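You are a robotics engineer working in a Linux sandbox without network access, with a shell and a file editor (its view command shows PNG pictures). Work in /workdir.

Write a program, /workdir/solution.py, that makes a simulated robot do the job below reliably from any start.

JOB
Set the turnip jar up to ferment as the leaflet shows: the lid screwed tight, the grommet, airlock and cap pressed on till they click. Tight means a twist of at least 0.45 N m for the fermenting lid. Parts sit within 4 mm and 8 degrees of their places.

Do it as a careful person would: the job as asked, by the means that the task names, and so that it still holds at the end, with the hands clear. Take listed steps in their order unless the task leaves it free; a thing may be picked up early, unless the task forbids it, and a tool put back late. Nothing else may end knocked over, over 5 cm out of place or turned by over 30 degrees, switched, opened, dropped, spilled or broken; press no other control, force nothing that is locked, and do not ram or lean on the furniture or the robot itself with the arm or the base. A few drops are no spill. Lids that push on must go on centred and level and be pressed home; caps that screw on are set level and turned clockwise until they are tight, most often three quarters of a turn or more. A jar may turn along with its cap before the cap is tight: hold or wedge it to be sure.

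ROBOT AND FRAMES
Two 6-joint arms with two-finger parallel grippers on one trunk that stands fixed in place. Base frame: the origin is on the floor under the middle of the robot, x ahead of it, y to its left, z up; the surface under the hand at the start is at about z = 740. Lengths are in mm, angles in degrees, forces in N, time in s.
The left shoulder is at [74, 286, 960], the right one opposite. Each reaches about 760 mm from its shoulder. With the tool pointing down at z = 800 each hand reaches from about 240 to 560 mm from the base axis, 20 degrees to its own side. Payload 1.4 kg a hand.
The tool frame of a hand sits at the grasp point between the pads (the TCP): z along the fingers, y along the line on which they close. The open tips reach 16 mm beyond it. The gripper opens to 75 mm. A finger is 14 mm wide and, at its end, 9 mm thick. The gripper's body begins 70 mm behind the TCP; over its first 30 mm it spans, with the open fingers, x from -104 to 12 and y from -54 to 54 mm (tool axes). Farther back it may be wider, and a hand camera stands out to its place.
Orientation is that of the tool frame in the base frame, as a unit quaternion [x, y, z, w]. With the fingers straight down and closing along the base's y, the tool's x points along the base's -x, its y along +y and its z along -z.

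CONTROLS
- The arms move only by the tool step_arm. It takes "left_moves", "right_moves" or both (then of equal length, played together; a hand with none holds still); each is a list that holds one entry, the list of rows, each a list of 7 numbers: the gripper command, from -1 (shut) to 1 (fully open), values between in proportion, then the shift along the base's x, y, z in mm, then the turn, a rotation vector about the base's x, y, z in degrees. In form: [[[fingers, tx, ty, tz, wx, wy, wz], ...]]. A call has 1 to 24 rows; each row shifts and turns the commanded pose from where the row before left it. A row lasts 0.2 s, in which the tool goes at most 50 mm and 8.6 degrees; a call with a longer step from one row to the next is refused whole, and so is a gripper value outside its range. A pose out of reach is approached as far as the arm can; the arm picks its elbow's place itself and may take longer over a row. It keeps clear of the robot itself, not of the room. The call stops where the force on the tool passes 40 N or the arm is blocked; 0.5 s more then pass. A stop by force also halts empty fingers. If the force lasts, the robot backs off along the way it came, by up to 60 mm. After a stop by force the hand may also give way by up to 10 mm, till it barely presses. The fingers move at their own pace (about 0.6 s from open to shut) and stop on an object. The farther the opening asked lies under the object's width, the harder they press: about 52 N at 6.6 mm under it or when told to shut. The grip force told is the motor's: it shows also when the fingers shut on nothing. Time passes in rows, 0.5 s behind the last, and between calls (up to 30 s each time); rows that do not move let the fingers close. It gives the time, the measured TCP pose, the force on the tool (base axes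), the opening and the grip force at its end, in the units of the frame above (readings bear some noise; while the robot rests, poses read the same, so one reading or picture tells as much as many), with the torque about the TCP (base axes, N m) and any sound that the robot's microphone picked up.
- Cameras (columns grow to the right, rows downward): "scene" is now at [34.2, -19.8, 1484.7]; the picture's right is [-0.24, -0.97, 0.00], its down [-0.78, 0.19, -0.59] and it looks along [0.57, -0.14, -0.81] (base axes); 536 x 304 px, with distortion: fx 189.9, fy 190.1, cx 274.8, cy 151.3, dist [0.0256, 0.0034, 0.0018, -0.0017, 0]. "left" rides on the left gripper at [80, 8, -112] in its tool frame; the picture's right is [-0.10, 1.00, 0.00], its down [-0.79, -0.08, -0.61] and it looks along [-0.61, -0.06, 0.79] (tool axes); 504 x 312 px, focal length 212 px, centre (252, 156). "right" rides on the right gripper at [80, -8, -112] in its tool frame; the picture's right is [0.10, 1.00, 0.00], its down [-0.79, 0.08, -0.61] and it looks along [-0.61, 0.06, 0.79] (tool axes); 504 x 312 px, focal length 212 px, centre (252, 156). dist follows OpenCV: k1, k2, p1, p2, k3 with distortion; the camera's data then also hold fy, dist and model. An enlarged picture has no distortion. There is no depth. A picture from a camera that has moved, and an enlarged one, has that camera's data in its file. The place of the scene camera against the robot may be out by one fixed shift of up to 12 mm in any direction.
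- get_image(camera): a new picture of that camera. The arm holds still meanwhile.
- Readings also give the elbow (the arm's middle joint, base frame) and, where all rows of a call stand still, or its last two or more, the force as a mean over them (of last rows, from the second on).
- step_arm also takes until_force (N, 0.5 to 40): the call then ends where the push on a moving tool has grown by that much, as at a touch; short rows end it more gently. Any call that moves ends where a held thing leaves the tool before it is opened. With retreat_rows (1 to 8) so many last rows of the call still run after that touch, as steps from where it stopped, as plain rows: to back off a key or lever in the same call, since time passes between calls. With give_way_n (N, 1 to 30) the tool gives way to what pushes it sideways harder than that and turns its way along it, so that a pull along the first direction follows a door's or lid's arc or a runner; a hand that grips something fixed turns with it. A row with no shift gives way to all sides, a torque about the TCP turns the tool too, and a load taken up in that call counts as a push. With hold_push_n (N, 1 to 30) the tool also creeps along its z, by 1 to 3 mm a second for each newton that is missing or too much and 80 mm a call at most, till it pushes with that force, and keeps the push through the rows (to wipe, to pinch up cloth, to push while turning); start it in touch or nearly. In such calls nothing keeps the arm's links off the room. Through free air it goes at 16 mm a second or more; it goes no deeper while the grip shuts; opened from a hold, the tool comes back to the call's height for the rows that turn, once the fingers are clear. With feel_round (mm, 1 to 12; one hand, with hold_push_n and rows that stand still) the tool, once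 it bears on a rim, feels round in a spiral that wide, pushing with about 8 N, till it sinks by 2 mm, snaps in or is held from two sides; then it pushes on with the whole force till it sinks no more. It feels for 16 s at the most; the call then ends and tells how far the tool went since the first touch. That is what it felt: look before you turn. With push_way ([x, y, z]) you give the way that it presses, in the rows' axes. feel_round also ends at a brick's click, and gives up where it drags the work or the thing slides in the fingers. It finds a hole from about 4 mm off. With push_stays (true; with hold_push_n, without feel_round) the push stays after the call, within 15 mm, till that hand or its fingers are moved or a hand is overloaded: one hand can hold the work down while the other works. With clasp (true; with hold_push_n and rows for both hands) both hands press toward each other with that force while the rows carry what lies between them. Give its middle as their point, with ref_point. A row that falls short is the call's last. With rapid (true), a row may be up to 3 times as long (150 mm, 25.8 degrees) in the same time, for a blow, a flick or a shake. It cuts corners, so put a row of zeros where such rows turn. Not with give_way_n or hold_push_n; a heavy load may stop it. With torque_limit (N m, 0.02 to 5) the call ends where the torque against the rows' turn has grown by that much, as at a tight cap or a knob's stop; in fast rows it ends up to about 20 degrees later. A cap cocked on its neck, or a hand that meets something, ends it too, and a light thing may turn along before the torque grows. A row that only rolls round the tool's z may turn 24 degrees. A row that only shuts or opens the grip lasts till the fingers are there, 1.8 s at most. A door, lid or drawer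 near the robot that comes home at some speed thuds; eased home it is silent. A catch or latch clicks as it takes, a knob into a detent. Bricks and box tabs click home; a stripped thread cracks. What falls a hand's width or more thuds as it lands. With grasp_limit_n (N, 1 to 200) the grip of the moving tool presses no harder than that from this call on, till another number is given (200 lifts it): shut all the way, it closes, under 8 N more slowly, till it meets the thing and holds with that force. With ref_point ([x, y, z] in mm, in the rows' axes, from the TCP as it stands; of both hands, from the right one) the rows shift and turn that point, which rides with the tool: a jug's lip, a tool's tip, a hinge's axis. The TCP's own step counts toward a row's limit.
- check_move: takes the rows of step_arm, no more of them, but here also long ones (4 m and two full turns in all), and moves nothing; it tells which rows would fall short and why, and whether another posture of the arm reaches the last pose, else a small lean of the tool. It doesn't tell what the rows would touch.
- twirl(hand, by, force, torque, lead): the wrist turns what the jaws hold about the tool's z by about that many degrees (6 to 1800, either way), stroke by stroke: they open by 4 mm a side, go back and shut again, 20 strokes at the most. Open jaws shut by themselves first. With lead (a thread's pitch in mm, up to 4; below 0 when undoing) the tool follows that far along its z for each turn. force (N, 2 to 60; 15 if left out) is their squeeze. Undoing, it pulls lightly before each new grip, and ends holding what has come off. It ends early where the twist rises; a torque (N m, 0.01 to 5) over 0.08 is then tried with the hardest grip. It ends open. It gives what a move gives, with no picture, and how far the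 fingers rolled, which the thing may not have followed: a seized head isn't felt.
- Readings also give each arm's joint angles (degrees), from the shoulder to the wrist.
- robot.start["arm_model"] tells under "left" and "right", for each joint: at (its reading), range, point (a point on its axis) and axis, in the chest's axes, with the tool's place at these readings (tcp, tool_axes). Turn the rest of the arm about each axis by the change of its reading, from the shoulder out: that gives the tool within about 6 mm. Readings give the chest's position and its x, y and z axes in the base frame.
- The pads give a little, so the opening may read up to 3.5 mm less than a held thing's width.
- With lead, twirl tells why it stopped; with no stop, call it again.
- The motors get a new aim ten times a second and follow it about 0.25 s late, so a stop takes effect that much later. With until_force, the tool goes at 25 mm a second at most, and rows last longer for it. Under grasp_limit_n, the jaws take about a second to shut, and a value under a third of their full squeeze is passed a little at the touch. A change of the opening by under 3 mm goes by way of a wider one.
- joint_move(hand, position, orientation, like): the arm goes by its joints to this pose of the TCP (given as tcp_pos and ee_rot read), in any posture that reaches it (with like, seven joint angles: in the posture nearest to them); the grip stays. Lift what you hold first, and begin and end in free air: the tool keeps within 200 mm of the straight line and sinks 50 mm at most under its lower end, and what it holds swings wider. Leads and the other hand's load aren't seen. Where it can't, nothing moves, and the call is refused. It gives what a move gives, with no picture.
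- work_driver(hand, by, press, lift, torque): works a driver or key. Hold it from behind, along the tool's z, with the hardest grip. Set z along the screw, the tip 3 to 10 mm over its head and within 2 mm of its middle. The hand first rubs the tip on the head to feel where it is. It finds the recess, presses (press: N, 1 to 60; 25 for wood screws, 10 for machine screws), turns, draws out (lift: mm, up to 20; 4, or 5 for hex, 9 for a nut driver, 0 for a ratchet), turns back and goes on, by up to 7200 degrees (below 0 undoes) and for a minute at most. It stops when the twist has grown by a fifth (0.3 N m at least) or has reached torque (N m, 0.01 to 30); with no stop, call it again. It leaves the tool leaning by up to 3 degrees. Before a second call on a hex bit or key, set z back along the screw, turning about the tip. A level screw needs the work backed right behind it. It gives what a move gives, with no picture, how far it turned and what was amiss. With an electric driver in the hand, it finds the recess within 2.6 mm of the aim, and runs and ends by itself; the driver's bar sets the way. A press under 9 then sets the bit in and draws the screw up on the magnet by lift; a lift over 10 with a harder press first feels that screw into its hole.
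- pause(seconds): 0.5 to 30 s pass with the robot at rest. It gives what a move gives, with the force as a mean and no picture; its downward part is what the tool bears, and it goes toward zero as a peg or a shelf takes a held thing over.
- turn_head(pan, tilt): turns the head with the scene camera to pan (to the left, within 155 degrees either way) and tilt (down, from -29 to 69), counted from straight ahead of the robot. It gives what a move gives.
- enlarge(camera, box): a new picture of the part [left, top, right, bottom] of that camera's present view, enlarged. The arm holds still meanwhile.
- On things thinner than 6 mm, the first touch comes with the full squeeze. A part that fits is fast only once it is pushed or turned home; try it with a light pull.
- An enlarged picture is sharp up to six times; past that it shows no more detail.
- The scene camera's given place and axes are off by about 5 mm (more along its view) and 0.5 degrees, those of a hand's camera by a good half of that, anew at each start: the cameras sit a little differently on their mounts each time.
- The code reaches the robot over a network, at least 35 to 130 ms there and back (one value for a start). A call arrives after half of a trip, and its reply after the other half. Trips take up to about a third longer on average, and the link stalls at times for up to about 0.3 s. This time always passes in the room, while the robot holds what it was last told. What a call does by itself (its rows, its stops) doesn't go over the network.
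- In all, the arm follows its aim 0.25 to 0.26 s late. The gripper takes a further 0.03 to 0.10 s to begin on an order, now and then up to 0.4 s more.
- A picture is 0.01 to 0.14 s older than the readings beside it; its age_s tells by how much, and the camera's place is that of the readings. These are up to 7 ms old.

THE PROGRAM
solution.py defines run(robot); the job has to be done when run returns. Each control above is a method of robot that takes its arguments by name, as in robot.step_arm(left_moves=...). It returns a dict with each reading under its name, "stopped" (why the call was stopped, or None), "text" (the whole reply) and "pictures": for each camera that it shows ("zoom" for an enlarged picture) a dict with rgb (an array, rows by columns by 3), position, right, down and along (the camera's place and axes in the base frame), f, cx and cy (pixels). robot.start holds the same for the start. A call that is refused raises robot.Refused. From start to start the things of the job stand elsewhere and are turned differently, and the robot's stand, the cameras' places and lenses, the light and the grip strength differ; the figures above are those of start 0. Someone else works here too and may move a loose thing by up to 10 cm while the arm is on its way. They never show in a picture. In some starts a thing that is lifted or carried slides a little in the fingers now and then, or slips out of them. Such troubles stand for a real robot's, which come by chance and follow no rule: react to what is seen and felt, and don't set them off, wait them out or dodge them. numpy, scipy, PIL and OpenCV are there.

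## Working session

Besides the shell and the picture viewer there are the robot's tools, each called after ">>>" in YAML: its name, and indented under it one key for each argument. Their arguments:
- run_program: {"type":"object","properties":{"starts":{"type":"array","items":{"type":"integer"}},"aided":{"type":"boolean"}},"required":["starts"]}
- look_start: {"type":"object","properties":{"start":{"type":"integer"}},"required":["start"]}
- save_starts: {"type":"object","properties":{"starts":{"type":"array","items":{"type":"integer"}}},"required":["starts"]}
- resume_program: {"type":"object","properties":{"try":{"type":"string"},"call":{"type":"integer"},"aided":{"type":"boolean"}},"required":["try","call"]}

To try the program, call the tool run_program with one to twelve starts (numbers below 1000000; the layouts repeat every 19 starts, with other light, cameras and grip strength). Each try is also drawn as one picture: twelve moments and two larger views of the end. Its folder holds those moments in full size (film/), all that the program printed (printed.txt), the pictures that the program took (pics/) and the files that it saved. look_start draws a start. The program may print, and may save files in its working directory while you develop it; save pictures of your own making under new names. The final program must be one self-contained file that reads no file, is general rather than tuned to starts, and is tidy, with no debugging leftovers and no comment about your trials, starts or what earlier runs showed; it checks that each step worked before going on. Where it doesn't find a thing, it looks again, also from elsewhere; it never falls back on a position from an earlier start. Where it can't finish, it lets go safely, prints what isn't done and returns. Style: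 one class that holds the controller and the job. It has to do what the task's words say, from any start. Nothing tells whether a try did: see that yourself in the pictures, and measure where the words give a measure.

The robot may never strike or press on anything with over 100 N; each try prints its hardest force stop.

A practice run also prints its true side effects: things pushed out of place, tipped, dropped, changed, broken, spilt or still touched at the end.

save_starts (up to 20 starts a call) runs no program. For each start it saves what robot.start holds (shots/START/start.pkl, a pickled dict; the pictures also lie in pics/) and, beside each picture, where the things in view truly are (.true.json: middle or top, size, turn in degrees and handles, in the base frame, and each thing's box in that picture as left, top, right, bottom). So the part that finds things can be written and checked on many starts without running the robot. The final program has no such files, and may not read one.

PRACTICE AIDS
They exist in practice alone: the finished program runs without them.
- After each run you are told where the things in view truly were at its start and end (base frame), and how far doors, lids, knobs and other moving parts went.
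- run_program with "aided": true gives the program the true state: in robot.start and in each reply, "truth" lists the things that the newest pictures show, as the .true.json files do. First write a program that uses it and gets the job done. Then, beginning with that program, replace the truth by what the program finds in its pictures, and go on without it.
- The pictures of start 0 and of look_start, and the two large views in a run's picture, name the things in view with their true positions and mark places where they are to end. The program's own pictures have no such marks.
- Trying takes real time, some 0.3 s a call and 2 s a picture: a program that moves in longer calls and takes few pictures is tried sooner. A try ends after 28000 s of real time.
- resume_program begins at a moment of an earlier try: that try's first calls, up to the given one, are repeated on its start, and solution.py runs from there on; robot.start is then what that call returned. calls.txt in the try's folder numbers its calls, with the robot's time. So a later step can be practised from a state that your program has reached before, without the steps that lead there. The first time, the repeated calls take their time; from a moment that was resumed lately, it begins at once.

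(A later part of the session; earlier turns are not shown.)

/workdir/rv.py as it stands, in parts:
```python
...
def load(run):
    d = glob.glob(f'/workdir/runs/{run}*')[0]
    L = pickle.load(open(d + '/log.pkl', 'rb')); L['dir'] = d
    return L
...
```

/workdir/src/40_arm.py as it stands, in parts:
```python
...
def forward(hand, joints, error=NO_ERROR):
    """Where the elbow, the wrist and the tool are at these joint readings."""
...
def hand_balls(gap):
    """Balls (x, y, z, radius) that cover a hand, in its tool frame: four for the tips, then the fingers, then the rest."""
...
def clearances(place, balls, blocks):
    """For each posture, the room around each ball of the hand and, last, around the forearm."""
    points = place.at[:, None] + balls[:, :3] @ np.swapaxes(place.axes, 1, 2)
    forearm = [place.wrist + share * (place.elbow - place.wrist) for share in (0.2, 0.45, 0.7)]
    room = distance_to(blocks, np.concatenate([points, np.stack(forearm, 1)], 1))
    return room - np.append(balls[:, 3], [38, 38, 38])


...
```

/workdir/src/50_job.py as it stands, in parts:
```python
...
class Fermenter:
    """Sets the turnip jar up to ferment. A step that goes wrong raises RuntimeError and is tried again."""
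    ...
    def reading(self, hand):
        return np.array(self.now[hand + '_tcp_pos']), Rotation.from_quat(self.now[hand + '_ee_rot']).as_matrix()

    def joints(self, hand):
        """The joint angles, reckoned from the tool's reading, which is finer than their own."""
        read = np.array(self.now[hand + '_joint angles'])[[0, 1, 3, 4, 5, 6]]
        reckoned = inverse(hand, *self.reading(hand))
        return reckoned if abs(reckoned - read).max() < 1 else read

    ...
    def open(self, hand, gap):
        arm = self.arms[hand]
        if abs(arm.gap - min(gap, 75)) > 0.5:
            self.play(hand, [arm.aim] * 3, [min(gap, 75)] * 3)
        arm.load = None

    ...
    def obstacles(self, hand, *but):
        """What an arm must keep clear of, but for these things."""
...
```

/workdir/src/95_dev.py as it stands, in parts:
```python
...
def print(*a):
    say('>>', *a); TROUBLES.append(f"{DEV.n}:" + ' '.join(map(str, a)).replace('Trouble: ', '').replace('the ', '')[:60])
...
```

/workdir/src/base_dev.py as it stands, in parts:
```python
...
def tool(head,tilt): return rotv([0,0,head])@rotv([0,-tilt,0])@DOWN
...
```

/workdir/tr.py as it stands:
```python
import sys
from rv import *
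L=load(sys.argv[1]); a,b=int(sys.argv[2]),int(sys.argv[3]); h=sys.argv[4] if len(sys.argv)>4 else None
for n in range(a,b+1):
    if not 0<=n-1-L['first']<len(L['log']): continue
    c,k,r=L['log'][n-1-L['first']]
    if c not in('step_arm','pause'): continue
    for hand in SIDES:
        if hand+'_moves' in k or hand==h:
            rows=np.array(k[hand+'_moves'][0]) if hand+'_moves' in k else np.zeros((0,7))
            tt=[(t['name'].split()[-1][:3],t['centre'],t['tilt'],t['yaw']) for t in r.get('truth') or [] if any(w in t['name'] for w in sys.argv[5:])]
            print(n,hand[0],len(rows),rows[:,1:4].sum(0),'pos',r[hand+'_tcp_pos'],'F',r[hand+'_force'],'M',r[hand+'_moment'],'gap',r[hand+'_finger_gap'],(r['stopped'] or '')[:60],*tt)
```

```bash
cd /workdir && for s in 6 7 11 13; do echo == $s; grep "enter\|lean 3.0\|confirm\|Trouble" runs/024_start$s/dev.txt | awk '/confirm cap/{print; exit} {print}' | cut -c1-128 | grep -v "nothing has\|down to the lid"; done; python tr.py 024_start13 509 513 right cap
```

```text
== 6
[74] enter True [-1.1 -0.7 42.2] 52.0
[80] confirm follower sc0.94/0.85 off [ 0.1 -1.   1.5] [408.4   3.5 865.5] T1.7 err[-2.6 -5.5  3.5] T0 y175 high sc0.43/1.00 [ 1
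[103] enter True [-0.7 -0.1 37.8] 45.0
[110] confirm weight sc0.71/0.88 off [-0.3  0.5 -0.9] [406.2   4.3 851.4] T1.1 err[-2.8 -5.7  2.4] T0 y20 high sc0.35/0.97 [-6.5
[137] enter True [-0.2  0.5 20.9] 31.0
[142] confirm weight sc0.80/0.88 off [ 0.1 -1.1 -1. ] [406.8   2.6 867. ] T0.8 err[-1.2 -5.4  4. ] T0 y-153 high sc0.38/0.95 [-4
[171]   lean 3.0 2.5 [ 0.8 -0.9  0.2] [-1.4, 2.3, 0.4] [409.9   5.8 895.8] T0.4 err[-1.1 -3.2  0.8] T0 y-113
[172]   lean 3.0 4.5 [-0.3  1.3 -4.3] [-0.8, -0.3, -0.1] [408.9   8.2 890.1] T0.7 err[-1.1 -2.8  1.1] T1 y-113
[172] enter True [-0.3  1.3 -0.1] 7.5
[178] confirm gasket sc0.94/0.98 off [-0.1  0.6 -0.3] [409.4   7.7 890.8] T0.5 err[-0.6 -3.3  2.8] T0 y-113 high sc0.94/0.98 [-0
[200] enter True [ 0.  -0.2  6.2] 16.0
[206] confirm lid sc0.84/0.94 off [0.4 0.  6.1] [409.7   8.6 903.3] T0.9 err[-0.3 -2.4  2.3] T0 y25 high sc0.84/0.94 [0.4 0.  6.
[331] enter True [0.2 1.1 3. ] 11.0
[338] confirm grommet sc0.94/0.87 off [0.4 0.1 0.2] [415.    7.5 915.1] T0.6 err[-0.  -2.5  1.1] T0 y-71 high sc0.94/0.87 [0.4 0
[362] enter True [ 0.5 -0.4 11.6] 19.0
[376] confirm cup sc0.86/0.95 off [ 1.3  0.6 -1.1] [417.1   7.4 939.4] T1.5 err[ 3.1 -2.6 -0.6] T0 y-43 high sc0.43/0.93 [ 0.8 -
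[405] confirm bell sc0.83/1.00 off [-0.5  1.3 -1.3] [416.8   8.6 950.2] T0.6 err[ 3.8 -1.4 -0.8] T0 y140 high sc0.31/1.00 [ 0.  
[428] enter True [-0.7 -0.4  4.9] 12.0
[441] confirm cap sc0.92/1.00 off [1.1 0.8 2.5] [414.8   7.4 972.3] T0.7 err[ 0.8 -1.6  0.3] T0 y-30 high sc0.92/1.00 [1.1 0.8 2
== 7
[77] enter True [ 0.4 -0.3 45.9] 52.0
[83] confirm follower sc0.97/0.78 off [-2.7  0.8  1.6] [503.8  54.7 864.2] T1.6 err[0.8 3.7 2.2] T0 y-100 high sc0.37/1.00 [ 1. 
[93] >> Trouble: the weight is not where it was seen
[126] enter True [-0.4 -1.3 37.1] 45.0
[133] confirm weight sc0.70/0.79 off [ 1.4  0.7 -1.3] [508.1  53.2 852.4] T0.9 err[1.1 3.2 3.4] T0 y175 high sc0.34/1.00 [ 2.3 -
[180]   lean 3.0 2.5 [-5.8  2.  -5. ] [-1.1, 0.3, 0.4] [500.5  57.  886.2] T1.2 err[1.5 5.  0.2] T1 y-145
[180] enter True [-5.8  2.  21. ] 31.0
[185] confirm weight sc0.78/0.84 off [ 1.5 -1.  -1.4] [503.7  54.2 864.4] T0.9 err[0.7 4.2 1.4] T0 y-145 high sc0.30/1.00 [-4.  
[231] >> Trouble: no settled view of the gasket
[263]   lean 3.0 2.5 [-0.4  1.2 -4.2] [-0.3, -0.5, 1.7] [505.9  56.7 889.6] T0.8 err[0.9 5.7 1.6] T1 y-96
[263] enter True [-0.4  1.2 -0. ] 7.5
[269] confirm gasket sc0.95/0.98 off [ 0.2  0.  -1.3] [507.2  55.5 890.1] T0.4 err[2.2 4.5 2.1] T0 y-97 high sc0.95/0.98 [ 0.2  
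[294] enter True [-1.1  0.5  7.2] 16.0
[300] confirm lid sc0.80/0.79 off [-0.9  0.7  6.4] [506.2  55.1 900.9] T0.6 err[ 1.2  4.1 -0.1] T0 y-73 high sc0.80/0.79 [-0.9  
[502] >> Trouble: the left arm stopped: stopped in row 1 (left hand): the force on the tool passed its limit at 40 N (the readin
[593] >> Trouble: the lid is not where it was seen
== 11
[73] enter True [-0.8  0.  39.8] 52.0
[79] confirm follower sc0.96/0.99 off [-0.3 -0.1  1.8] [453.6  88.3 863. ] T0.8 err[-1.4 -0.7  1. ] T0 y66 high sc0.48/1.00 [ 0.
[127]   lean 3.0 2.5 [-5.1 -4.6 -4.2] [-0.9, -1.5, -0.3] [448.6  79.2 888.7] T1.5 err[-1.4 -4.8  1.7] T0 y109
[127] enter True [-5.1 -4.6 36.7] 45.0
[134] confirm weight sc0.67/0.88 off [-0.6  0.3 -0.9] [450.3  88.3 850.8] T1.4 err[-2.7 -3.7  1.8] T0 y107 high sc0.37/0.94 [ 1.
[162] enter True [ 1.   0.2 22.2] 31.0
[169] confirm weight sc0.81/0.87 off [ 0.8  0.9 -1.4] [451.   88.8 864.8] T1.8 err[-3.  -1.2  1.8] T0 y-109 high sc0.82/0.87 [ 0
[196]   lean 3.0 2.5 [-1.4  0.1  0.3] [0.3, 0.1, 0.9] [451.9  89.6 893.1] T0.1 err[-1.1  0.6 -1.9] T0 y-115
[197]   lean 3.0 4.5 [-1.4  0.2  0.9] [0.6, -0.2, 1.7] [451.9  89.7 892.9] T0.3 err[-1.1  0.7 -2.1] T0 y-115
[197] enter False [-1.4  0.2  6.8] 7.5
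[203] RAISE confirm RuntimeError('the gasket has not gone home') sc0.90/0.99
[203] >> Trouble: the gasket has not gone home
[236]   lean 3.0 2.5 [-2.8 -3.5 -3.1] [-1.4, -2.0, 0.0] [451.1  82.5 895.4] T1.2 err[-0.9 -5.5  0.4] T1 y-103
[237]   lean 3.0 4.5 [-2.8 -2.9  0.6] [0.5, 0.4, 3.5] [451.   83.  895.1] T1.3 err[-1.  -5.   0.1] T1 y-103
[237] enter False [-2.8 -2.9  5.3] 7.5
[243] confirm gasket sc0.92/0.99 off [ 0.3 -0.5 -0.4] [454.   85.6 890.1] T1.2 err[-1.  -4.4  2.1] T0 y-103 high sc0.92/0.99 [ 0
[268] enter True [-0.  -1.  10.3] 16.0
[274] confirm lid sc0.77/0.97 off [-1.1  0.5  5.8] [452.3  89.5 900.5] T0.5 err[-1.7 -1.5 -0.5] T0 y-147 high sc0.40/1.00 [ 1.7 
[457] enter True [ 0.7 -0.1  5.6] 11.0
[465] confirm grommet sc0.93/0.89 off [ 0.7  0.3 -0.2] [454.2  86.8 913.4] T1.1 err[ 0.2 -3.2 -0.6] T0 y-150 high sc0.94/0.89 [ 
[490] enter True [-0.1 -0.2  8.9] 19.0
[504] confirm cup sc0.77/0.92 off [ 0.8 -0.5 -0.6] [454.7  86.9 939.9] T1.4 err[ 0.7 -3.1 -0.1] T0 y111 high sc0.41/0.97 [ 1.2 -
[536] confirm bell sc0.88/0.67 off [-0.8  1.1 -1.5] [453.8  86.2 950.7] T1.9 err[ 0.8 -3.8 -0.3] T0 y139 high sc0.28/1.00 [ 2.7 
[565] enter True [0.3 0.6 5.7] 12.0
[578] confirm cap sc0.91/1.00 off [0.1 1.5 3. ] [456.4  87.1 972.1] T1.4 err[ 2.4 -2.9  0.1] T0 y-113 high sc0.92/1.00 [0.1 1.5 
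== 13
[78] enter True [-1.6 -0.6 43. ] 52.0
[84] confirm follower sc0.96/0.74 off [-3.4 -1.   1.9] [480.8   9.  863.5] T1.5 err[-2.2  2.   1.5] T0 y179 high sc0.35/1.00 [ 2
[108] enter True [-0.5  0.6 36.7] 45.0
[115] confirm weight sc0.64/0.87 off [ 0.5  0.6 -1.1] [481.8   9.  850.2] T1.7 err[-2.2  2.   1.2] T0 y-2 high sc0.29/0.90 [ 1.4
[138] enter True [ 0.4 -0.4 21.7] 31.0
[145] confirm weight sc0.76/0.89 off [ 0.9  0.2 -1.1] [481.4   8.6 864.6] T1.6 err[-2.6  1.6  1.6] T0 y170 high sc0.34/0.92 [-1.
[212] enter True [-0.2 -1.   2.4] 7.5
[218] confirm gasket sc0.87/1.00 off [ 0.2  0.6 -1.4] [484.4   9.9 887.3] T0.5 err[-1.6  1.9 -0.7] T0 y-114 high sc0.87/1.00 [ 0
[250] enter True [-0.7  0.4  9.3] 16.0
[256] confirm lid sc0.76/0.90 off [-0.5  0.6  6.2] [483.4  10.  901.6] T0.2 err[-2.6  1.   0.6] T0 y-73 high sc0.76/0.90 [-0.5  
[393] enter True [ 0.6 -0.7  2. ] 11.0
[399] confirm grommet sc0.90/0.90 off [0.3 0.  0.1] [484.6   8.4 912.6] T0.7 err[-1.4  1.4 -1.4] T0 y15 high sc0.90/0.90 [0.2 0.
[423] enter True [-0.2 -0.2  8. ] 19.0
[437] confirm cup sc0.83/0.94 off [ 0.5  0.1 -0.5] [487.    8.5 939.5] T0.4 err[ 1.   1.5 -0.5] T0 y-174 high sc0.43/0.96 [ 0.5 
[471] confirm bell sc0.85/0.83 off [ 2.1  1.3 -2.6] [489.4  10.3 948.1] T0.8 err[ 3.4  3.3 -2.9] T0 y16 high sc0.32/1.00 [ 1.7  
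[512] >> Trouble: the right arm stopped: stopped in row 6 (right hand): the force on the tool passed its limit at 40 N (the read
[549]   lean 3.0 2.5 [-0.6  1.7 -1.7] [0.8, -0.2, 1.8] [483.8  10.7 973.8] T0.3 err[-0.2  2.7 -1.2] T0 y34
[549] enter True [-0.6  1.7  5.3] 12.0
[562] confirm cap sc0.92/1.00 off [1.3 0.7 2.2] [485.7   9.7 970.7] T0.4 err[-0.3  2.7 -1.3] T0 y35 high sc0.92/1.00 [1.3 0.7 2.
509 r 15 [ 10.   7. -42.] pos [305.8, -163.3, 789.2] F [0.7, 2.1, 2.9] M [-0.05, 0.06, -0.05] gap 60.3  ('cap', [311.0, -169.0, 747.0], 0, 24.0)
510 r 13 [ 0.1  0.  -6.2] pos [301.8, -164.5, 778.1] F [-0.8, 0.2, -2.5] M [0.05, -0.03, 0.01] gap 60.3  ('cap', [311.0, -169.0, 747.0], 0, 24.0)
512 r 14 [  6.    0.7 -15.3] pos [301.3, -166.3, 763.5] F [-2.8, -1.2, 5.8] M [-0.34, -0.06, -0.19] gap 60.1 stopped in row 6 (right hand): the force on the tool passed  ('cap', [311.0, -169.0, 747.0], 0, 24.0)
513 r 3 [0. 0. 0.] pos [301.2, -166.2, 763.6] F [-4.0, -0.6, 5.4] M [-0.25, -0.04, -0.17] gap 60.2  ('cap', [311.0, -169.0, 747.0], 0, 24.0)
```

```bash
cd /workdir && cat > tmp/st.py <<'P'
import sys, glob, pickle
exec(''.join(open(f).read() for f in sorted(glob.glob('/workdir/src/[1-5]*.py'))))
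np.set_printoptions(precision=1, suppress=True, linewidth=200)
def bot(run, n):
    """controller with the state saved before call n and the readings of call n"""
    L=pickle.load(open(f'/workdir/runs/{run}/log.pkl','rb'))
    k=max(int(f[-7:-4].strip('_')) if f[-8]=='_' else int(f[-8:-4]) for f in glob.glob(f'/workdir/runs/{run}/state_*.pkl') if int(f.split('_')[-1][:-4])<=n)
    b=Fermenter.__new__(Fermenter); vars(b).update(pickle.load(open(f'/workdir/runs/{run}/state_{k:03d}.pkl','rb'))); b.now={}
    for c,a,r in L['log'][:n-L['first']]: b.now.update(r)
    return b
P
python - <<'P'
exec(open('/workdir/tmp/st.py').read())
b=bot('024_start13',512); h='right'; t=b.tool(h)
print('edge',b.edge,'tool',t.at,'read',b.reading(h)[0],'joints',b.joints(h), 'elbow',t.elbow,'wrist',t.wrist)
balls=hand_balls(60); pl=forward(h,b.joints(h)[None],b.cameras[h].error)
for ob in b.obstacles(h):
    r=clearances(pl,balls,[ob])[0]; k=r.argmin()
    if r[k]<40: print(ob.at,ob.half,'ball',k,balls[k] if k<len(balls) else 'fore',r[k], t.at+t.axes@balls[min(k,len(balls)-1),:3])
print(t.at+t.axes@[82,0,-114], t.at+t.axes@[110,0,-117])
P
```

```text
edge 261.5 tool [ 296.7 -171.7  759.6] read [ 301.3 -166.3  763.5] joints [ 23.2  17.9 168.2 -51.6  76.9 -12.8] elbow [ 162.1 -258.5 1214.3] wrist [ 187.4 -247.9  963.6]
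[  0.   0. 565.] [165. 700. 300.] ball 35 [  82.    0. -114.   22.] 3.803619384765625 [ 190.8 -260.7  784.1]
[761.5   0.  690. ] [500. 900.  50.] ball 0 [  3.  -34.5  11.5   4.5] 4.092517852783203 [ 323.1 -194.3  748.6]
[ 473.  -202.5  740. ] [130. 120.   8.] ball 2 [ -3.  -34.5  11.5   4.5] 12.513792037963867 [ 326.5 -191.6  752.8]
[ 305.4 -166.7  752.4] [21.  7.] ball 2 [ -3.  -34.5  11.5   4.5] 7.154003143310547 [ 326.5 -191.6  752.8]
[ 190.8 -260.7  784.1] [ 173.6 -274.7  766.7]
```

View /workdir/runs/024_start13/film.png

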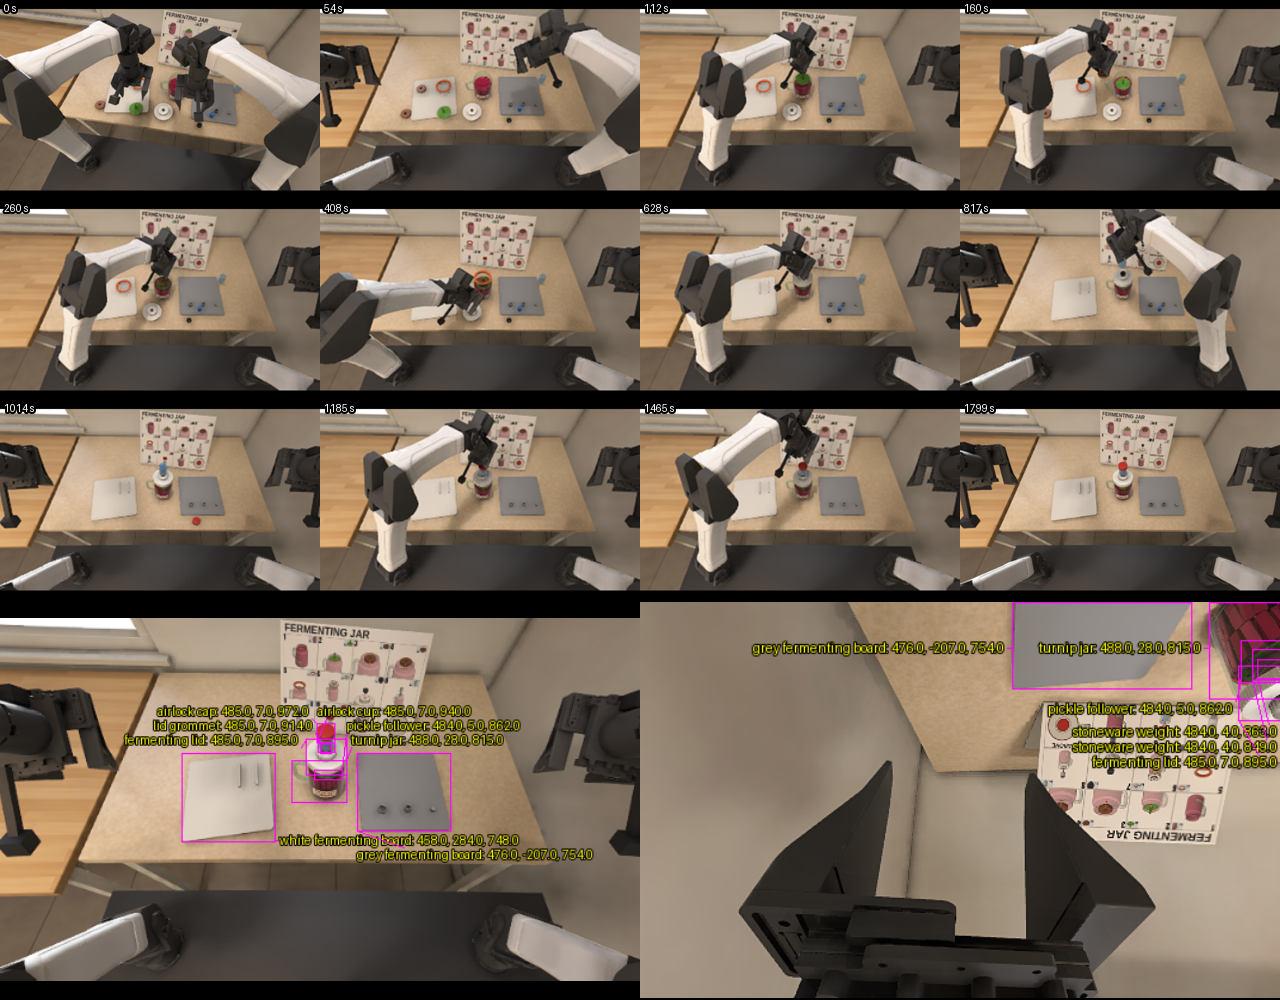

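```bash
cd /workdir && sed -n '/^\[185\]/,/^\[263\]/p' runs/024_start7/dev.txt | cut -c1-170; sed -n '/^\[145\]/,/^\[212\]/p' runs/024_start13/dev.txt | cut -c1-170;  sed -n '/^\[83\]/,/^\[110\]/p' runs/024_start7/dev.txt | cut -c1-170
```

```text
[185] refit follower sc0.95/0.49 [502.2  55.2 864.7] T2.1 err[0.2 4.2 2.7] T0 y-102 [-2.2  1. ]
[185] confirm weight sc0.78/0.84 off [ 1.5 -1.  -1.4] [503.7  54.2 864.4] T0.9 err[0.7 4.2 1.4] T0 y-145 high sc0.30/1.00 [-4.   1.3 20.7]
[185] --- step 3 gasket 326s cpu51
[186] vantage left [498.7  57.2 956.3]
[187] sight jar sc0.83/0.54 [506.2  55.  815.9] T0.5 err[0.6 4.2 0.9] T0 y-17
[188] refit jar sc0.74/0.38 [506.6  54.7 816.1] T0.6 err[1.  4.  1.1] T0 y-17 
[188] refit follower sc0.99/0.52 [502.9  55.2 864.9] T1.6 err[0.9 4.2 2.9] T0 y-102 [-3.7  0.4]
[192] refit follower sc0.96/0.58 [502.3  55.6 863.9] T2.2 err[0.3 4.6 1.9] T0 y-102 [-4.3  0.8]
[194] grasp follower gap 10.5 [-0.9  0.3 -0.4] [-0.8, -0.3, 0.4]
[199] vantage left [498.4  58.7 949.6]
[200] sight jar sc0.84/0.57 [506.9  55.3 816.1] T0.7 err[1.4 4.6 1.1] T0 y-17
[201] refit jar sc0.78/0.42 [506.7  55.4 815.9] T0.7 err[1.1 4.7 0.9] T0 y-17 
[201] refit follower sc0.97/0.61 [506.1  52.9 864.7] T1.7 err[1.1 4.9 2.7] T0 y-102 [-0.6 -2.6]
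[205] refit follower sc0.93/0.63 [505.3  52.5 863.9] T2.0 err[0.3 4.5 1.9] T0 y-102 [-1.3 -2.9]
[207] grasp follower gap 10.3 [0.  0.2 0.7] [0.7, 0.2, 0.7]
[213] vantage left [497.8  60.2 947.8]
[214] sight jar sc0.85/0.59 [506.5  55.7 816.3] T0.6 err[1.  5.  1.3] T0 y-17
[215] refit jar sc0.75/0.43 [506.5  55.5 816.2] T0.6 err[0.9 4.8 1.2] T0 y-17 
[215] refit follower sc0.97/0.70 [505.8  53.7 865. ] T1.7 err[0.8 5.7 3. ] T0 y-103 [-0.7 -1.8]
[215] --- step 3 gasket 379s cpu54
[221] inspect gasket sc0.87/1.00 [480.5 214.5 760.4] T0.0 err[-0.5  4.5 -0.6] T0 y-90
[223] inspect gasket sc0.89/1.00 [480.2 216.3 760.6] T0.0 err[-0.8  6.3 -0.4] T0 y-90
[225] inspect gasket sc0.87/1.00 [480.4 214.8 760.8] T0.0 err[-0.6  4.8 -0.2] T0 y-90
[227] inspect gasket sc0.90/1.00 [480.4 215.9 760.6] T0.0 err[-0.6  5.9 -0.4] T0 y-90
[229] inspect gasket sc0.86/1.00 [480.5 214.5 760.9] T0.0 err[-0.5  4.5 -0.1] T0 y-90
[231] inspect gasket sc0.90/1.00 [480.4 215.6 760.8] T0.0 err[-0.6  5.6 -0.2] T0 y-90
[231] RAISE step RuntimeError('no settled view of the gasket') sc0.90/1.00
[231] >> Trouble: no settled view of the gasket
[233] --- step 3 gasket 410s cpu63
[242] survey gas lid gro cup bel cap jar [506.5  55.5 816.2] 163.0
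[244] inspect gasket sc0.91/1.00 [480.2 214.7 760.5] T0.0 err[-0.8  4.7 -0.5] T0 y-90
[244] pick gasket hd-10 left L3 a40 r0 tilt25 cost-1.0 to hd-20 
[248] inspect gasket sc0.95/0.92 [480.5 214.5 761. ] T0.0 err[-0.5  4.5 -0. ] T0 y-90
[251] grasp gasket gap 9.9 [0.1 0.2 0.8] [0.9, -0.4, -0.3]
[253] load sc0.93/0.82 n1 gap 9.9 [  1.4 -40.3  13.5] phi25 [474.6 214.9 790. ] T1.6 err[-0.4  4.9 -0. ] T2 y-87
[253] onward left L3 a40 r0 tilt25 cost0.1 to hd-20 
[255] sight jar sc0.83/0.72 [504.8  53.9 815.4] T0.3 err[-0.7  3.2  0.4] T0 y-17
[258] load sc0.93/0.81 n1 gap 9.9 [  0.9 -40.3  13.3] phi25 [505.3  54.9 905.2] T0.1 err[1.3 4.9 2.2] T0 y-97
[259] refit jar sc0.77/0.60 [506.3  55.5 817. ] T0.3 err[0.7 4.7 2. ] T0 y-17 
[263]   lean 3.0 2.5 [-0.4  1.2 -4.2] [-0.3, -0.5, 1.7] [505.9  56.7 889.6] T0.8 err[0.9 5.7 1.6] T1 y-96
[145] refit follower sc0.96/0.53 [480.5   8.4 864.7] T1.5 err[-2.5  2.4  2.7] T0 y179 [-2.5 -0.5]
[145] confirm weight sc0.76/0.89 off [ 0.9  0.2 -1.1] [481.4   8.6 864.6] T1.6 err[-2.6  1.6  1.6] T0 y170 high sc0.34/0.92 [-1.  -0.6 14.5]
[145] --- step 3 gasket 250s cpu32
[146] vantage left [477.4   7.9 955.7]
[147] sight jar sc0.78/0.53 [483.7   9.3 816.1] T0.3 err[-2.3  1.8  1.1] T0 y-90
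[148] refit jar sc0.74/0.38 [484.    9.2 816.4] T0.3 err[-2.   1.7  1.4] T0 y-90 
[148] refit follower sc0.96/0.55 [480.6   7.5 865.2] T1.5 err[-2.4  1.5  3.2] T0 y179 [-3.4 -1.7]
[152] refit follower sc0.93/0.67 [480.6   8.3 864.4] T1.8 err[-2.4  2.3  2.4] T0 y179 [-3.3 -0.9]
[154] grasp follower gap 10.1 [-0.8  0.5 -0.3] [2.3, -1.3, -0.2]
[160] vantage left [480.9   8.2 949.4]
[161] sight jar sc0.79/0.53 [483.5  10.2 816.2] T0.5 err[-2.5  2.7  1.2] T0 y-90
[162] refit jar sc0.72/0.37 [483.8   9.9 816.2] T0.4 err[-2.2  2.4  1.2] T0 y-90 
[162] refit follower sc0.95/0.56 [482.7   6.3 865. ] T1.6 err[-2.3  2.3  3. ] T0 y178 [-1.1 -3.6]
[166] refit follower sc0.87/0.67 [482.7   6.6 864.4] T1.6 err[-2.3  2.6  2.4] T0 y178 [-1.1 -3.3]
[168] grasp follower gap 9.8 [ 3.2 -0.4  5.1] [-1.7, 1.3, -0.7]
[174] vantage left [482.7   8.1 955.2]
[175] sight jar sc0.81/0.50 [483.3   9.5 816.2] T0.5 err[-2.7  2.   1.2] T0 y-90
[176] refit jar sc0.70/0.34 [483.8   9.2 816.2] T0.3 err[-2.2  1.7  1.2] T0 y-90 
[176] refit follower sc0.96/0.51 [481.9   7.2 865.1] T1.5 err[-3.1  1.2  3.1] T0 y178 [-1.8 -2.1]
[180] refit follower sc0.94/0.68 [482.1   7.7 864.2] T1.8 err[-2.9  1.7  2.2] T0 y178 [-1.7 -1.5]
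[182] grasp follower gap 9.9 [-0.5  0.1  0.3] [0.6, -0.9, -0.2]
[185] --- step 3 gasket 327s cpu34
[191] inspect gasket sc0.86/1.00 [518.7 240.3 759.6] T0.2 err[-1.3  2.3 -1.4] T0 y-81
[193] inspect gasket sc0.82/1.00 [518.6 240.7 759.5] T0.1 err[-1.4  2.7 -1.5] T0 y-81
[193] pick gasket hd-10 left L3 a-40 r0 tilt25 cost-0.9 to hd-40 
[197] inspect gasket sc0.87/0.94 [518.4 241.  760.6] T0.2 err[-1.6  3.  -0.4] T0 y-81
[200] grasp gasket gap 10.0 [0.2 0.7 0.4] [-2.6, 1.0, 0.3]
[202] load sc0.93/0.82 n1 gap 10.0 [ 0.4 39.8 13.3] phi25 [513.5 242.1 786.7] T2.3 err[-1.5  3.1  0.7] T3 y-84
[202] onward left L3 a-40 r0 tilt25 cost0.3 to hd-40 
[204] sight jar sc0.76/0.65 [484.    7.9 813.8] T0.5 err[-2.   0.4 -1.2] T0 y-90
[207] load sc0.92/0.80 n1 gap 10.0 [ 0.3 39.5 14.5] phi23 [484.9   8.2 900.6] T2.7 err[-0.1  3.2  0.6] T2 y-114
[208] refit jar sc0.64/0.53 [485.   10.6 815.3] T0.7 err[-1.   3.1  0.3] T0 y-90 
[212] enter True [-0.2 -1.   2.4] 7.5
[83] refit jar sc0.83/0.50 [506.5  53.9 815.6] T0.5 err[1.  2.2 0.6] T0 y-17 
[83] confirm follower sc0.97/0.78 off [-2.7  0.8  1.6] [503.8  54.7 864.2] T1.6 err[0.8 3.7 2.2] T0 y-100 high sc0.37/1.00 [ 1. -3. 36.]
[83] --- step 1 weight 118s cpu23
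[89] inspect weight sc0.80/1.00 [281.5  64.2 746.8] T0.0 err[-0.5  2.2 -0.2] T0 y-169
[89] pick weight hd-50 left L2 a0 r0 tilt25 cost-1.1 to hd-30 
[93] RAISE inspect RuntimeError('the weight is not where it was seen') sc0.14/1.00
[93] >> Trouble: the weight is not where it was seen
[96] --- step 1 weight 144s cpu27
[105] survey wei wei gas lid gro cup bel cap jar [506.5  53.9 815.6] 161.0
[107] inspect weight sc0.78/1.00 [281.7 -18.1 747.1] T0.0 err[-1.3  4.9  0.1] T0 y-165
[107] pick weight hd60 right L2 a0 r0 tilt35 cost-1.0 to hd40 
[111] inspect weight sc0.85/1.00 [282.9 -17.7 747.3] T0.0 err[-0.1  5.3  0.3] T0 y-165
[114] grasp weight gap 52.9 [-0.2 -0.2  0.8] [0.2, 0.4, 0.8]
[116] load sc0.86/0.78 n1 gap 52.9 [2.9 1.  9.3] phi35 [276.6 -24.9 780.6] T1.6 err[0.6 4.1 1.6] T1 y-165
[116] onward right L2 a0 r0 tilt35 cost0.2 to hd40 
[118] sight jar sc0.78/0.65 [507.2  53.4 817.3] T0.6 err[1.6 1.7 2.3] T0 y-17
[121] load sc0.84/0.78 n1 gap 52.9 [3.  0.8 9.4] phi35 [503.3  53.1 901. ] T1.0 err[1.3 3.1 4. ] T1 y175
[122] refit follower sc0.91/0.86 [503.3  54.3 867. ] T1.6 err[0.3 3.3 5. ] T0 y-100 [-3.9  0.9]
[126] enter True [-0.4 -1.3 37.1] 45.0
[133] refit follower sc0.91/0.61 [506.4  52.1 866.7] T2.2 err[0.4 3.1 4.7] T0 y-102 [-0.8 -1.3]
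[133] confirm weight sc0.70/0.79 off [ 1.4  0.7 -1.3] [508.1  53.2 852.4] T0.9 err[1.1 3.2 3.4] T0 y175 high sc0.34/1.00 [ 2.3 -5.6 32.6]
[133] --- step 2 weight 213s cpu35
[138] inspect weight sc0.84/1.00 [276.9 322.5 748.6] T11.6 err[-0.1  5.5 -3.4] T11 y-115
[138] pick weight hd-0 left L2 a0 r0 tilt-15 cost7.1 to hd0 STOPOVER [396.5 324.  754.9] [0. 0. 1.]
[142] inspect weight sc0.80/1.00 [275.2 322.4 750.3] T10.2 err[-1.8  5.4 -1.7] T11 y-115
[145] grasp weight gap 52.9 [ 1.4 -0.   0.9] [-1.0, 0.1, -0.8]
[147] load sc0.77/0.88 n1 gap 52.9 [ 2.8 -0.6 10.8] phi-15 [267.5 322.  787.2] T8.5 err[-2.5  6.  -0.8] T10 y-115
[147] onward left L2 a0 r0 tilt-15 cost8.0 to hd0 STOPOVER [396.5 324.  754.9] [0. 0. 1.]
[149] load sc0.74/0.87 n1 gap 52.9 [ 2.9 -0.6 10.9] phi-14 [400.7 325.9 787.8] T1.6 err[-1.3  4.9 -1.2] T3 y-115
[153] --- step 2 weight 264s cpu47
[159] inspect weight sc0.82/1.00 [396.5 325.2 754.1] T0.0 err[-0.5  5.2 -0.9] T0 y-115
[159] pick weight hd0 left L2 a0 r0 tilt30 cost-1.0 to hd-29 
[163] inspect weight sc0.86/1.00 [395.5 325.5 754.3] T0.0 err[-1.5  5.5 -0.7] T0 y-115
[166] grasp weight gap 52.9 [-0.2 -0.1 -0.7] [1.0, 0.0, -0.5]
[168] load sc0.88/0.78 n1 gap 52.9 [ 0.6 -0.5 11.1] phi30 [388.2 324.6 788.4] T2.1 err[ 0.2  6.6 -1.6] T2 y-115
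[168] onward left L2 a0 r0 tilt30 cost0.2 to hd-29 
[170] sight jar sc0.82/0.75 [504.4  54.1 814.6] T0.5 err[-1.2  3.4 -0.4] T0 y-17
[173] load sc0.88/0.79 n1 gap 52.9 [ 0.6 -0.8 11. ] phi30 [501.1  56.  897.5] T2.4 err[2.1 5.  0.5] T3 y-145
[174] refit follower sc0.93/0.64 [506.5  54.8 864.6] T1.7 err[0.5 5.8 2.6] T0 y-102 [2.1 0.7]
[176] load sc0.87/0.77 n1 gap 52.9 [ 0.6 -0.5 11. ] phi30 [507.4  54.9 905.4] T1.5 err[2.4 4.9 1.4] T1 y-145
[177] refit follower sc0.94/0.72 [506.6  54.9 864.4] T1.7 err[0.6 5.9 2.4] T0 y-102 [2.2 0.8]
[180]   lean 3.0 2.5 [-5.8  2.  -5. ] [-1.1, 0.3, 0.4] [500.5  57.  886.2] T1.2 err[1.5 5.  0.2] T1 y-145
[180] enter True [-5.8  2.  21. ] 31.0
[185] refit follower sc0.95/0.49 [502.2  55.2 864.7] T2.1 err[0.2 4.2 2.7] T0 y-102 [-2.2  1. ]
[185] confirm weight sc0.78/0.84 off [ 1.5 -1.  -1.4] [503.7  54.2 864.4] T0.9 err[0.7 4.2 1.4] T0 y-145 high sc0.30/1.00 [-4.   1.3 20.7]
[185] --- step 3 gasket 326s cpu51
[186] vantage left [498.7  57.2 956.3]
[187] sight jar sc0.83/0.54 [506.2  55.  815.9] T0.5 err[0.6 4.2 0.9] T0 y-17
[188] refit jar sc0.74/0.38 [506.6  54.7 816.1] T0.6 err[1.  4.  1.1] T0 y-17 
[188] refit follower sc0.99/0.52 [502.9  55.2 864.9] T1.6 err[0.9 4.2 2.9] T0 y-102 [-3.7  0.4]
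[192] refit follower sc0.96/0.58 [502.3  55.6 863.9] T2.2 err[0.3 4.6 1.9] T0 y-102 [-4.3  0.8]
[194] grasp follower gap 10.5 [-0.9  0.3 -0.4] [-0.8, -0.3, 0.4]
[199] vantage left [498.4  58.7 949.6]
[200] sight jar sc0.84/0.57 [506.9  55.3 816.1] T0.7 err[1.4 4.6 1.1] T0 y-17
[201] refit jar sc0.78/0.42 [506.7  55.4 815.9] T0.7 err[1.1 4.7 0.9] T0 y-17 
[201] refit follower sc0.97/0.61 [506.1  52.9 864.7] T1.7 err[1.1 4.9 2.7] T0 y-102 [-0.6 -2.6]
[205] refit follower sc0.93/0.63 [505.3  52.5 863.9] T2.0 err[0.3 4.5 1.9] T0 y-102 [-1.3 -2.9]
[207] grasp follower gap 10.3 [0.  0.2 0.7] [0.7, 0.2, 0.7]
[213] vantage left [497.8  60.2 947.8]
[214] sight jar sc0.85/0.59 [506.5  55.7 816.3] T0.6 err[1.  5.  1.3] T0 y-17
[215] refit jar sc0.75/0.43 [506.5  55.5 816.2] T0.6 err[0.9 4.8 1.2] T0 y-17 
[215] refit follower sc0.97/0.70 [505.8  53.7 865. ] T1.7 err[0.8 5.7 3. ] T0 y-103 [-0.7 -1.8]
[215] --- step 3 gasket 379s cpu54
[221] inspect gasket sc0.87/1.00 [480.5 214.5 760.4] T0.0 err[-0.5  4.5 -0.6] T0 y-90
[223] inspect gasket sc0.89/1.00 [480.2 216.3 760.6] T0.0 err[-0.8  6.3 -0.4] T0 y-90
[225] inspect gasket sc0.87/1.00 [480.4 214.8 760.8] T0.0 err[-0.6  4.8 -0.2] T0 y-90
[227] inspect gasket sc0.90/1.00 [480.4 215.9 760.6] T0.0 err[-0.6  5.9 -0.4] T0 y-90
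[229] inspect gasket sc0.86/1.00 [480.5 214.5 760.9] T0.0 err[-0.5  4.5 -0.1] T0 y-90
[231] inspect gasket sc0.90/1.00 [480.4 215.6 760.8] T0.0 err[-0.6  5.6 -0.2] T0 y-90
[231] RAISE step RuntimeError('no settled view of the gasket') sc0.90/1.00
[231] >> Trouble: no settled view of the gasket
[233] --- step 3 gasket 410s cpu63
[242] survey gas lid gro cup bel cap jar [506.5  55.5 816.2] 163.0
[244] inspect gasket sc0.91/1.00 [480.2 214.7 760.5] T0.0 err[-0.8  4.7 -0.5] T0 y-90
[244] pick gasket hd-10 left L3 a40 r0 tilt25 cost-1.0 to hd-20 
[248] inspect gasket sc0.95/0.92 [480.5 214.5 761. ] T0.0 err[-0.5  4.5 -0. ] T0 y-90
[251] grasp gasket gap 9.9 [0.1 0.2 0.8] [0.9, -0.4, -0.3]
[253] load sc0.93/0.82 n1 gap 9.9 [  1.4 -40.3  13.5] phi25 [474.6 214.9 790. ] T1.6 err[-0.4  4.9 -0. ] T2 y-87
[253] onward left L3 a40 r0 tilt25 cost0.1 to hd-20 
[255] sight jar sc0.83/0.72 [504.8  53.9 815.4] T0.3 err[-0.7  3.2  0.4] T0 y-17
[258] load sc0.93/0.81 n1 gap 9.9 [  0.9 -40.3  13.3] phi25 [505.3  54.9 905.2] T0.1 err[1.3 4.9 2.2] T0 y-97
[259] refit jar sc0.77/0.60 [506.3  55.5 817. ] T0.3 err[0.7 4.7 2. ] T0 y-17 
[263]   lean 3.0 2.5 [-0.4  1.2 -4.2] [-0.3, -0.5, 1.7] [505.9  56.7 889.6] T0.8 err[0.9 5.7 1.6] T1 y-96
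[263] enter True [-0.4  1.2 -0. ] 7.5
[265]   lean 4.0  [-0.2  0.8 -1. ] [0.4, -0.3, 4.3] [506.2  56.3 888.7] T0.4 err[1.2 5.3 0.7] T0 y-97
[269] refit jar sc0.86/0.21 [507.   55.5 818.4] T0.2 err[1.5 4.8 3.4] T0 y-17 
[269] confirm gasket sc0.95/0.98 off [ 0.2  0.  -1.3] [507.2  55.5 890.1] T0.4 err[2.2 4.5 2.1] T0 y-97 high sc0.95/0.98 [ 0.2  0.  -1.3]
[269] --- step 4 lid 470s cpu69
[275] inspect lid sc0.82/0.87 [ 544.2 -301.5  759.2] T6.5 err[ 3.2  3.5 -4.8] T7 y-122
[275] pick lid hd-9 right L12 a0 r0 tilt35 cost-1.3 to hd40 
[279] inspect lid sc0.85/1.00 [ 541.8 -301.3  761.9] T6.5 err[ 0.8  3.7 -2.1] T7 y-122
[282] grasp lid gap 50.8 [ 0.1  0.2 -0.8] [-2.5, 0.1, -0.2]
[284] load sc0.86/0.85 n1 gap 50.8 [ 7.6  0.2 17.2] phi35 [ 531.4 -300.8  785.7] T8.5 err[ 1.4  1.2 -0.3] T9 y-123
[284] onward right L12 a0 r0 tilt35 cost0.3 to hd40 
[287] sight gasket sc0.93/0.72 [508.1  54.7 887.2] T0.6 err[ 3.1  3.7 -0.8] T0 y-97
[290] load sc0.84/0.85 n1 gap 50.8 [ 7.6  0.6 17.4] phi35 [507.3  53.  912.2] T0.7 err[2.3 3.  1.2] T1 y-73
[291] refit jar sc0.62/0.22 [507.1  54.5 814.5] T0.4 err[ 1.5  3.7 -0.5] T0 y-17 
[294] enter True [-1.1  0.5  7.2] 16.0
[296]   lean 4.0  [-1.7 -0.2 -0.5] [-2.3, -3.0, 0.6] [505.4  54.3 900.4] T0.4 err[ 0.4  3.3 -0.6] T0 y-73
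[300] refit jar sc0.00/0.00 [507.1  54.5 814.5] T0.0 err[ 1.5  3.7 -0.5] T0 y-17 
[300] confirm lid sc0.80/0.79 off [-0.9  0.7  6.4] [506.2  55.1 900.9] T0.6 err[ 1.2  4.1 -0.1] T0 y-73 high sc0.80/0.79 [-0.9  0.6  6.4]
[300] --- step 5 grommet 531s cpu73
[304] refit lid sc0.82/1.00 [506.2  53.7 901.7] T0.7 err[1.2 2.7 0.7] T0 y-73 
[305] RAISE grasp RuntimeError('the fingers do not get down to the lid') sc0.82/1.00
[305] >> Trouble: the fingers do not get down to the lid
[308] --- step 5 grommet 551s cpu74
[317] survey gro cup bel cap jar [506.2  53.7 815.3] 162.0
[321] refit lid sc0.81/1.00 [506.5  56.  904.1] T0.2 err[1.5 5.  3.1] T0 y-73 
[323] grasp lid gap 50.9 [-1.4 -0.6 -1.1] [-0.4, 1.4, -0.5]
[326] STOPPED stopped in row 6 (left hand): the arm was blocked; the commanded pose is now the measured one
[327] STOPPED stopped in row 9 (left hand): the arm was blocked; the commanded pose is now the measured one
[332] stroke left first30 span110 tilt40 turned107 [0.2, 0.02, -0.03, 0.16, 0.18] [('jar', 815.0, -17.0), ('lid', 900.0, -178.0)]
[336] refit lid sc0.79/0.99 [506.5  56.6 902.7] T0.2 err[1.5 5.6 2.7] T0 y-178 
[338] grasp lid gap 50.7 [0.6 0.2 1.5] [2.7, -1.7, 1.4]
[341] STOPPED stopped in row 6 (left hand): the arm was blocked; the commanded pose is now the measured one
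[342] STOPPED stopped in row 9 (left hand): the arm was blocked; the commanded pose is now the measured one
[347] stroke left first30 span110 tilt40 turned107 [0.19, 0.02, -0.03, 0.15, 0.14] [('jar', 815.0, -17.0), ('lid', 899.0, 77.0)]
[351] refit lid sc0.81/0.99 [506.2  56.5 901.7] T0.2 err[2.2 5.5 2.7] T0 y77 
[353] grasp lid gap 50.5 [0.8 0.7 1.7] [2.8, -0.7, 0.3]
[356] STOPPED stopped in row 6 (left hand): the arm was blocked; the commanded pose is now the measured one
[357] STOPPED stopped in row 9 (left hand): the arm was blocked; the commanded pose is now the measured one
[362] stroke left first30 span110 tilt40 turned107 [0.16, -0.01, 0.05, 0.15, 0.13] [('jar', 815.0, -17.0), ('lid', 897.0, -30.0)]
[366] refit lid sc0.81/0.98 [506.5  57.1 900.6] T0.2 err[2.5 6.1 3.6] T0 y-30 
[368] grasp lid gap 50.5 [ 0.4 -0.1  2.6] [-0.9, 0.6, -0.8]
[371] STOPPED stopped in row 6 (left hand): the arm was blocked; the commanded pose is now the measured one
[372] STOPPED stopped in row 9 (left hand): the arm was blocked; the commanded pose is now the measured one
[377] stroke left first30 span110 tilt40 turned107 [0.18, 0.03, 0.09, 0.14, 0.15] [('jar', 815.0, -17.0), ('lid', 896.0, -138.0)]
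[381] refit lid sc0.79/0.98 [506.2  57.6 899.3] T0.2 err[2.2 6.6 3.3] T0 y-138 
[383] grasp lid gap 51.0 [ 0.4 -0.1  0.3] [1.7, -1.4, -0.3]
[386] STOPPED stopped in row 6 (left hand): the arm was blocked; the commanded pose is now the measured one
[387] STOPPED stopped in row 9 (left hand): the arm was blocked; the commanded pose is now the measured one
[392] stroke left first30 span110 tilt40 turned108 [0.16, 0.04, 0.07, 0.16, 0.17] [('jar', 815.0, -17.0), ('lid', 895.0, 115.0)]
[396] refit lid sc0.81/0.97 [505.4  56.3 898.1] T0.2 err[1.4 5.3 3.1] T0 y115 
[398] grasp lid gap 50.9 [0.1 0.2 2.6] [-0.3, 0.7, 0.3]
[403] stroke left first30 span110 tilt40 turned21 [0.54] [('jar', 815.0, -25.0), ('lid', 895.0, 94.0)]
[403] --- step 5 grommet 765s cpu79
[412] survey gro cup bel cap jar [505.4  56.3 816.2] 154.0
[412] hold {'cost': 0.0, 'hand': 'left', 'by': 0.0, 'aslant': 0.0, 'tilt': 40.0}
[416] handle gap 12.1 [('jar', 815.0, -26.0), ('lid', 895.0, 93.0)]
[420] refit lid sc0.79/0.88 [502.8  55.8 894.6] T0.6 err[-0.2  3.8 -0.4] T0 y93 
[422] RAISE grasp RuntimeError('the fingers do not get down to the lid') sc0.79/0.88
[422] >> Trouble: the fingers do not get down to the lid
[428] --- step 5 grommet 802s cpu84
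[438] survey gro cup bel cap jar [502.8  55.8 812.9] 153.0
[438] hold {'cost': 0.0, 'hand': 'left', 'by': 0.0, 'aslant': 0.0, 'tilt': 40.0}
[442] handle gap 8.6 [('jar', 815.0, -27.0), ('lid', 895.0, 92.0)]
[446] refit lid sc0.81/0.92 [504.6  55.8 893.9] T0.6 err[-0.4  4.8 -1.1] T0 y92 
[448] RAISE grasp RuntimeError('the fingers do not get down to the lid') sc0.81/0.92
[448] >> Trouble: the fingers do not get down to the lid
[454] --- step 5 grommet 846s cpu88
[464] survey gro cup bel cap jar [526.4  42.6 812.1] 153.0
[464] hold {'cost': 0.0, 'hand': 'left', 'by': 0.0, 'aslant': 0.0, 'tilt': 40.0}
[468] handle gap 8.3 [('jar', 815.0, -27.0), ('lid', 895.0, 92.0)]
[472] refit lid sc0.83/0.90 [528.5  43.1 894.5] T0.6 err[-0.5  5.1 -0.5] T0 y92 
[474] RAISE grasp RuntimeError('the fingers do not get down to the lid') sc0.83/0.90
[474] >> Trouble: the fingers do not get down to the lid
[480] --- step 5 grommet 892s cpu92
[490] survey gro cup bel cap jar [547.7  30.8 812.7] 152.0
[490] hold {'cost': 0.0, 'hand': 'left', 'by': 0.0, 'aslant': 0.0, 'tilt': 40.0}
[494] handle gap 8.1 [('jar', 815.0, -28.0), ('lid', 895.0, 91.0)]
[498] refit lid sc0.83/0.83 [549.2  32.1 892.5] T0.7 err[ 0.2  6.1 -2.5] T0 y91 
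[500] RAISE grasp RuntimeError('the fingers do not get down to the lid') sc0.83/0.83
[500] >> Trouble: the fingers do not get down to the lid
[502] STOPPED stopped in row 1 (left hand): the force on the tool passed its limit at 40 N (the readings are from after the stop); the commanded pose is now the mea
[502] >> Trouble: the left arm stopped: stopped in row 1 (left hand): the force on the tool passed its limit at 40 N (the readings are from after the stop); the commanded
[502] --- step 5 grommet 928s cpu96
[512] survey gro cup bel cap jar [567.   19.8 810.7] 150.0
[512] hold {'cost': 0.0, 'hand': 'left', 'by': 0.0, 'aslant': 0.0, 'tilt': 40.0}
[516] handle gap 12.3 [('jar', 815.0, -30.0), ('lid', 895.0, 89.0)]
[519] refit lid sc0.80/0.59 [568.   22.  893.4] T0.6 err[ 1.   6.  -1.6] T0 y89 
[522] RAISE grasp RuntimeError('the fingers do not get down to the lid') sc0.80/0.59
[522] >> Trouble: the fingers do not get down to the lid
[528] --- step 5 grommet 972s cpu100
[538] survey gro cup bel cap jar [568.   22.  811.6] 140.0
[538] hold {'cost': 0.0, 'hand': 'left', 'by': 0.0, 'aslant': 0.0, 'tilt': 40.0}
[542] handle gap 12.2 [('jar', 815.0, -39.0), ('lid', 895.0, 80.0)]
[546] refit lid sc0.82/0.78 [572.   23.1 894. ] T0.6 err[-0.   5.1 -1. ] T0 y80 
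[548] RAISE grasp RuntimeError('the fingers do not get down to the lid') sc0.82/0.78
[548] >> Trouble: the fingers do not get down to the lid
[554] --- step 5 grommet 1014s cpu103
[564] survey gro cup bel cap jar [572.   23.1 812.3] 141.0
[564] hold {'cost': 0.0, 'hand': 'left', 'by': 0.0, 'aslant': 0.0, 'tilt': 40.0}
[568] handle gap 8.4 [('jar', 815.0, -39.0), ('lid', 895.0, 80.0)]
[572] refit lid sc0.81/0.88 [573.9  22.2 894.9] T0.7 err[ 0.9  4.2 -0.1] T0 y80 
[575] grasp lid gap 51.1 [ 1.9  0.5 -1.1] [-0.2, 0.2, 0.3]
[576] STOPPED stopped in row 11 (right hand): the arm was blocked; the commanded pose is now the measured one
[577] STOPPED stopped in row 4 (right hand): the arm was blocked; the commanded pose is now the measured one
[578] STOPPED stopped in row 5 (right hand): the arm was blocked; the commanded pose is now the measured one
[579] STOPPED stopped in row 5 (right hand): the arm was blocked; the commanded pose is now the measured one
[580] STOPPED stopped in row 4 (right hand): the arm was blocked; the commanded pose is now the measured one
[581] STOPPED stopped in row 4 (right hand): the arm was blocked; the commanded pose is now the measured one
[582] STOPPED stopped in row 4 (right hand): the arm was blocked; the commanded pose is now the measured one
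[583] STOPPED stopped in row 4 (right hand): the arm was blocked; the commanded pose is now the measured one
[584] STOPPED stopped in row 4 (right hand): the arm was blocked; the commanded pose is now the measured one
[585] STOPPED stopped in row 4 (right hand): the arm was blocked; the commanded pose is now the measured one
[586] STOPPED stopped in row 5 (right hand): the arm was blocked; the commanded pose is now the measured one
[587] STOPPED stopped in row 4 (right hand): the arm was blocked; the commanded pose is now the measured one
[590] stroke right first80 span80 tilt55 turned48 [0.14, 0.2, 0.34, 0.41, 0.36, 0.4, 0.47, 0.43, 0.19, 0.32, 0.49] [('jar', 815.0, -54.0), ('lid', 896.0, 60.0)]
[593] refit lid sc0.39/1.00 [574.9  22.  894.8] T0.4 err[21.9  4.  -1.2] T1 y60 
[593] RAISE stroke RuntimeError('the lid is not where it was seen') sc0.39/1.00
[593] >> Trouble: the lid is not where it was seen
[606] >> Not done: grommet, cup, bell, cap, tightening the lid, pressing the airlock home
[606] END cpu109
```

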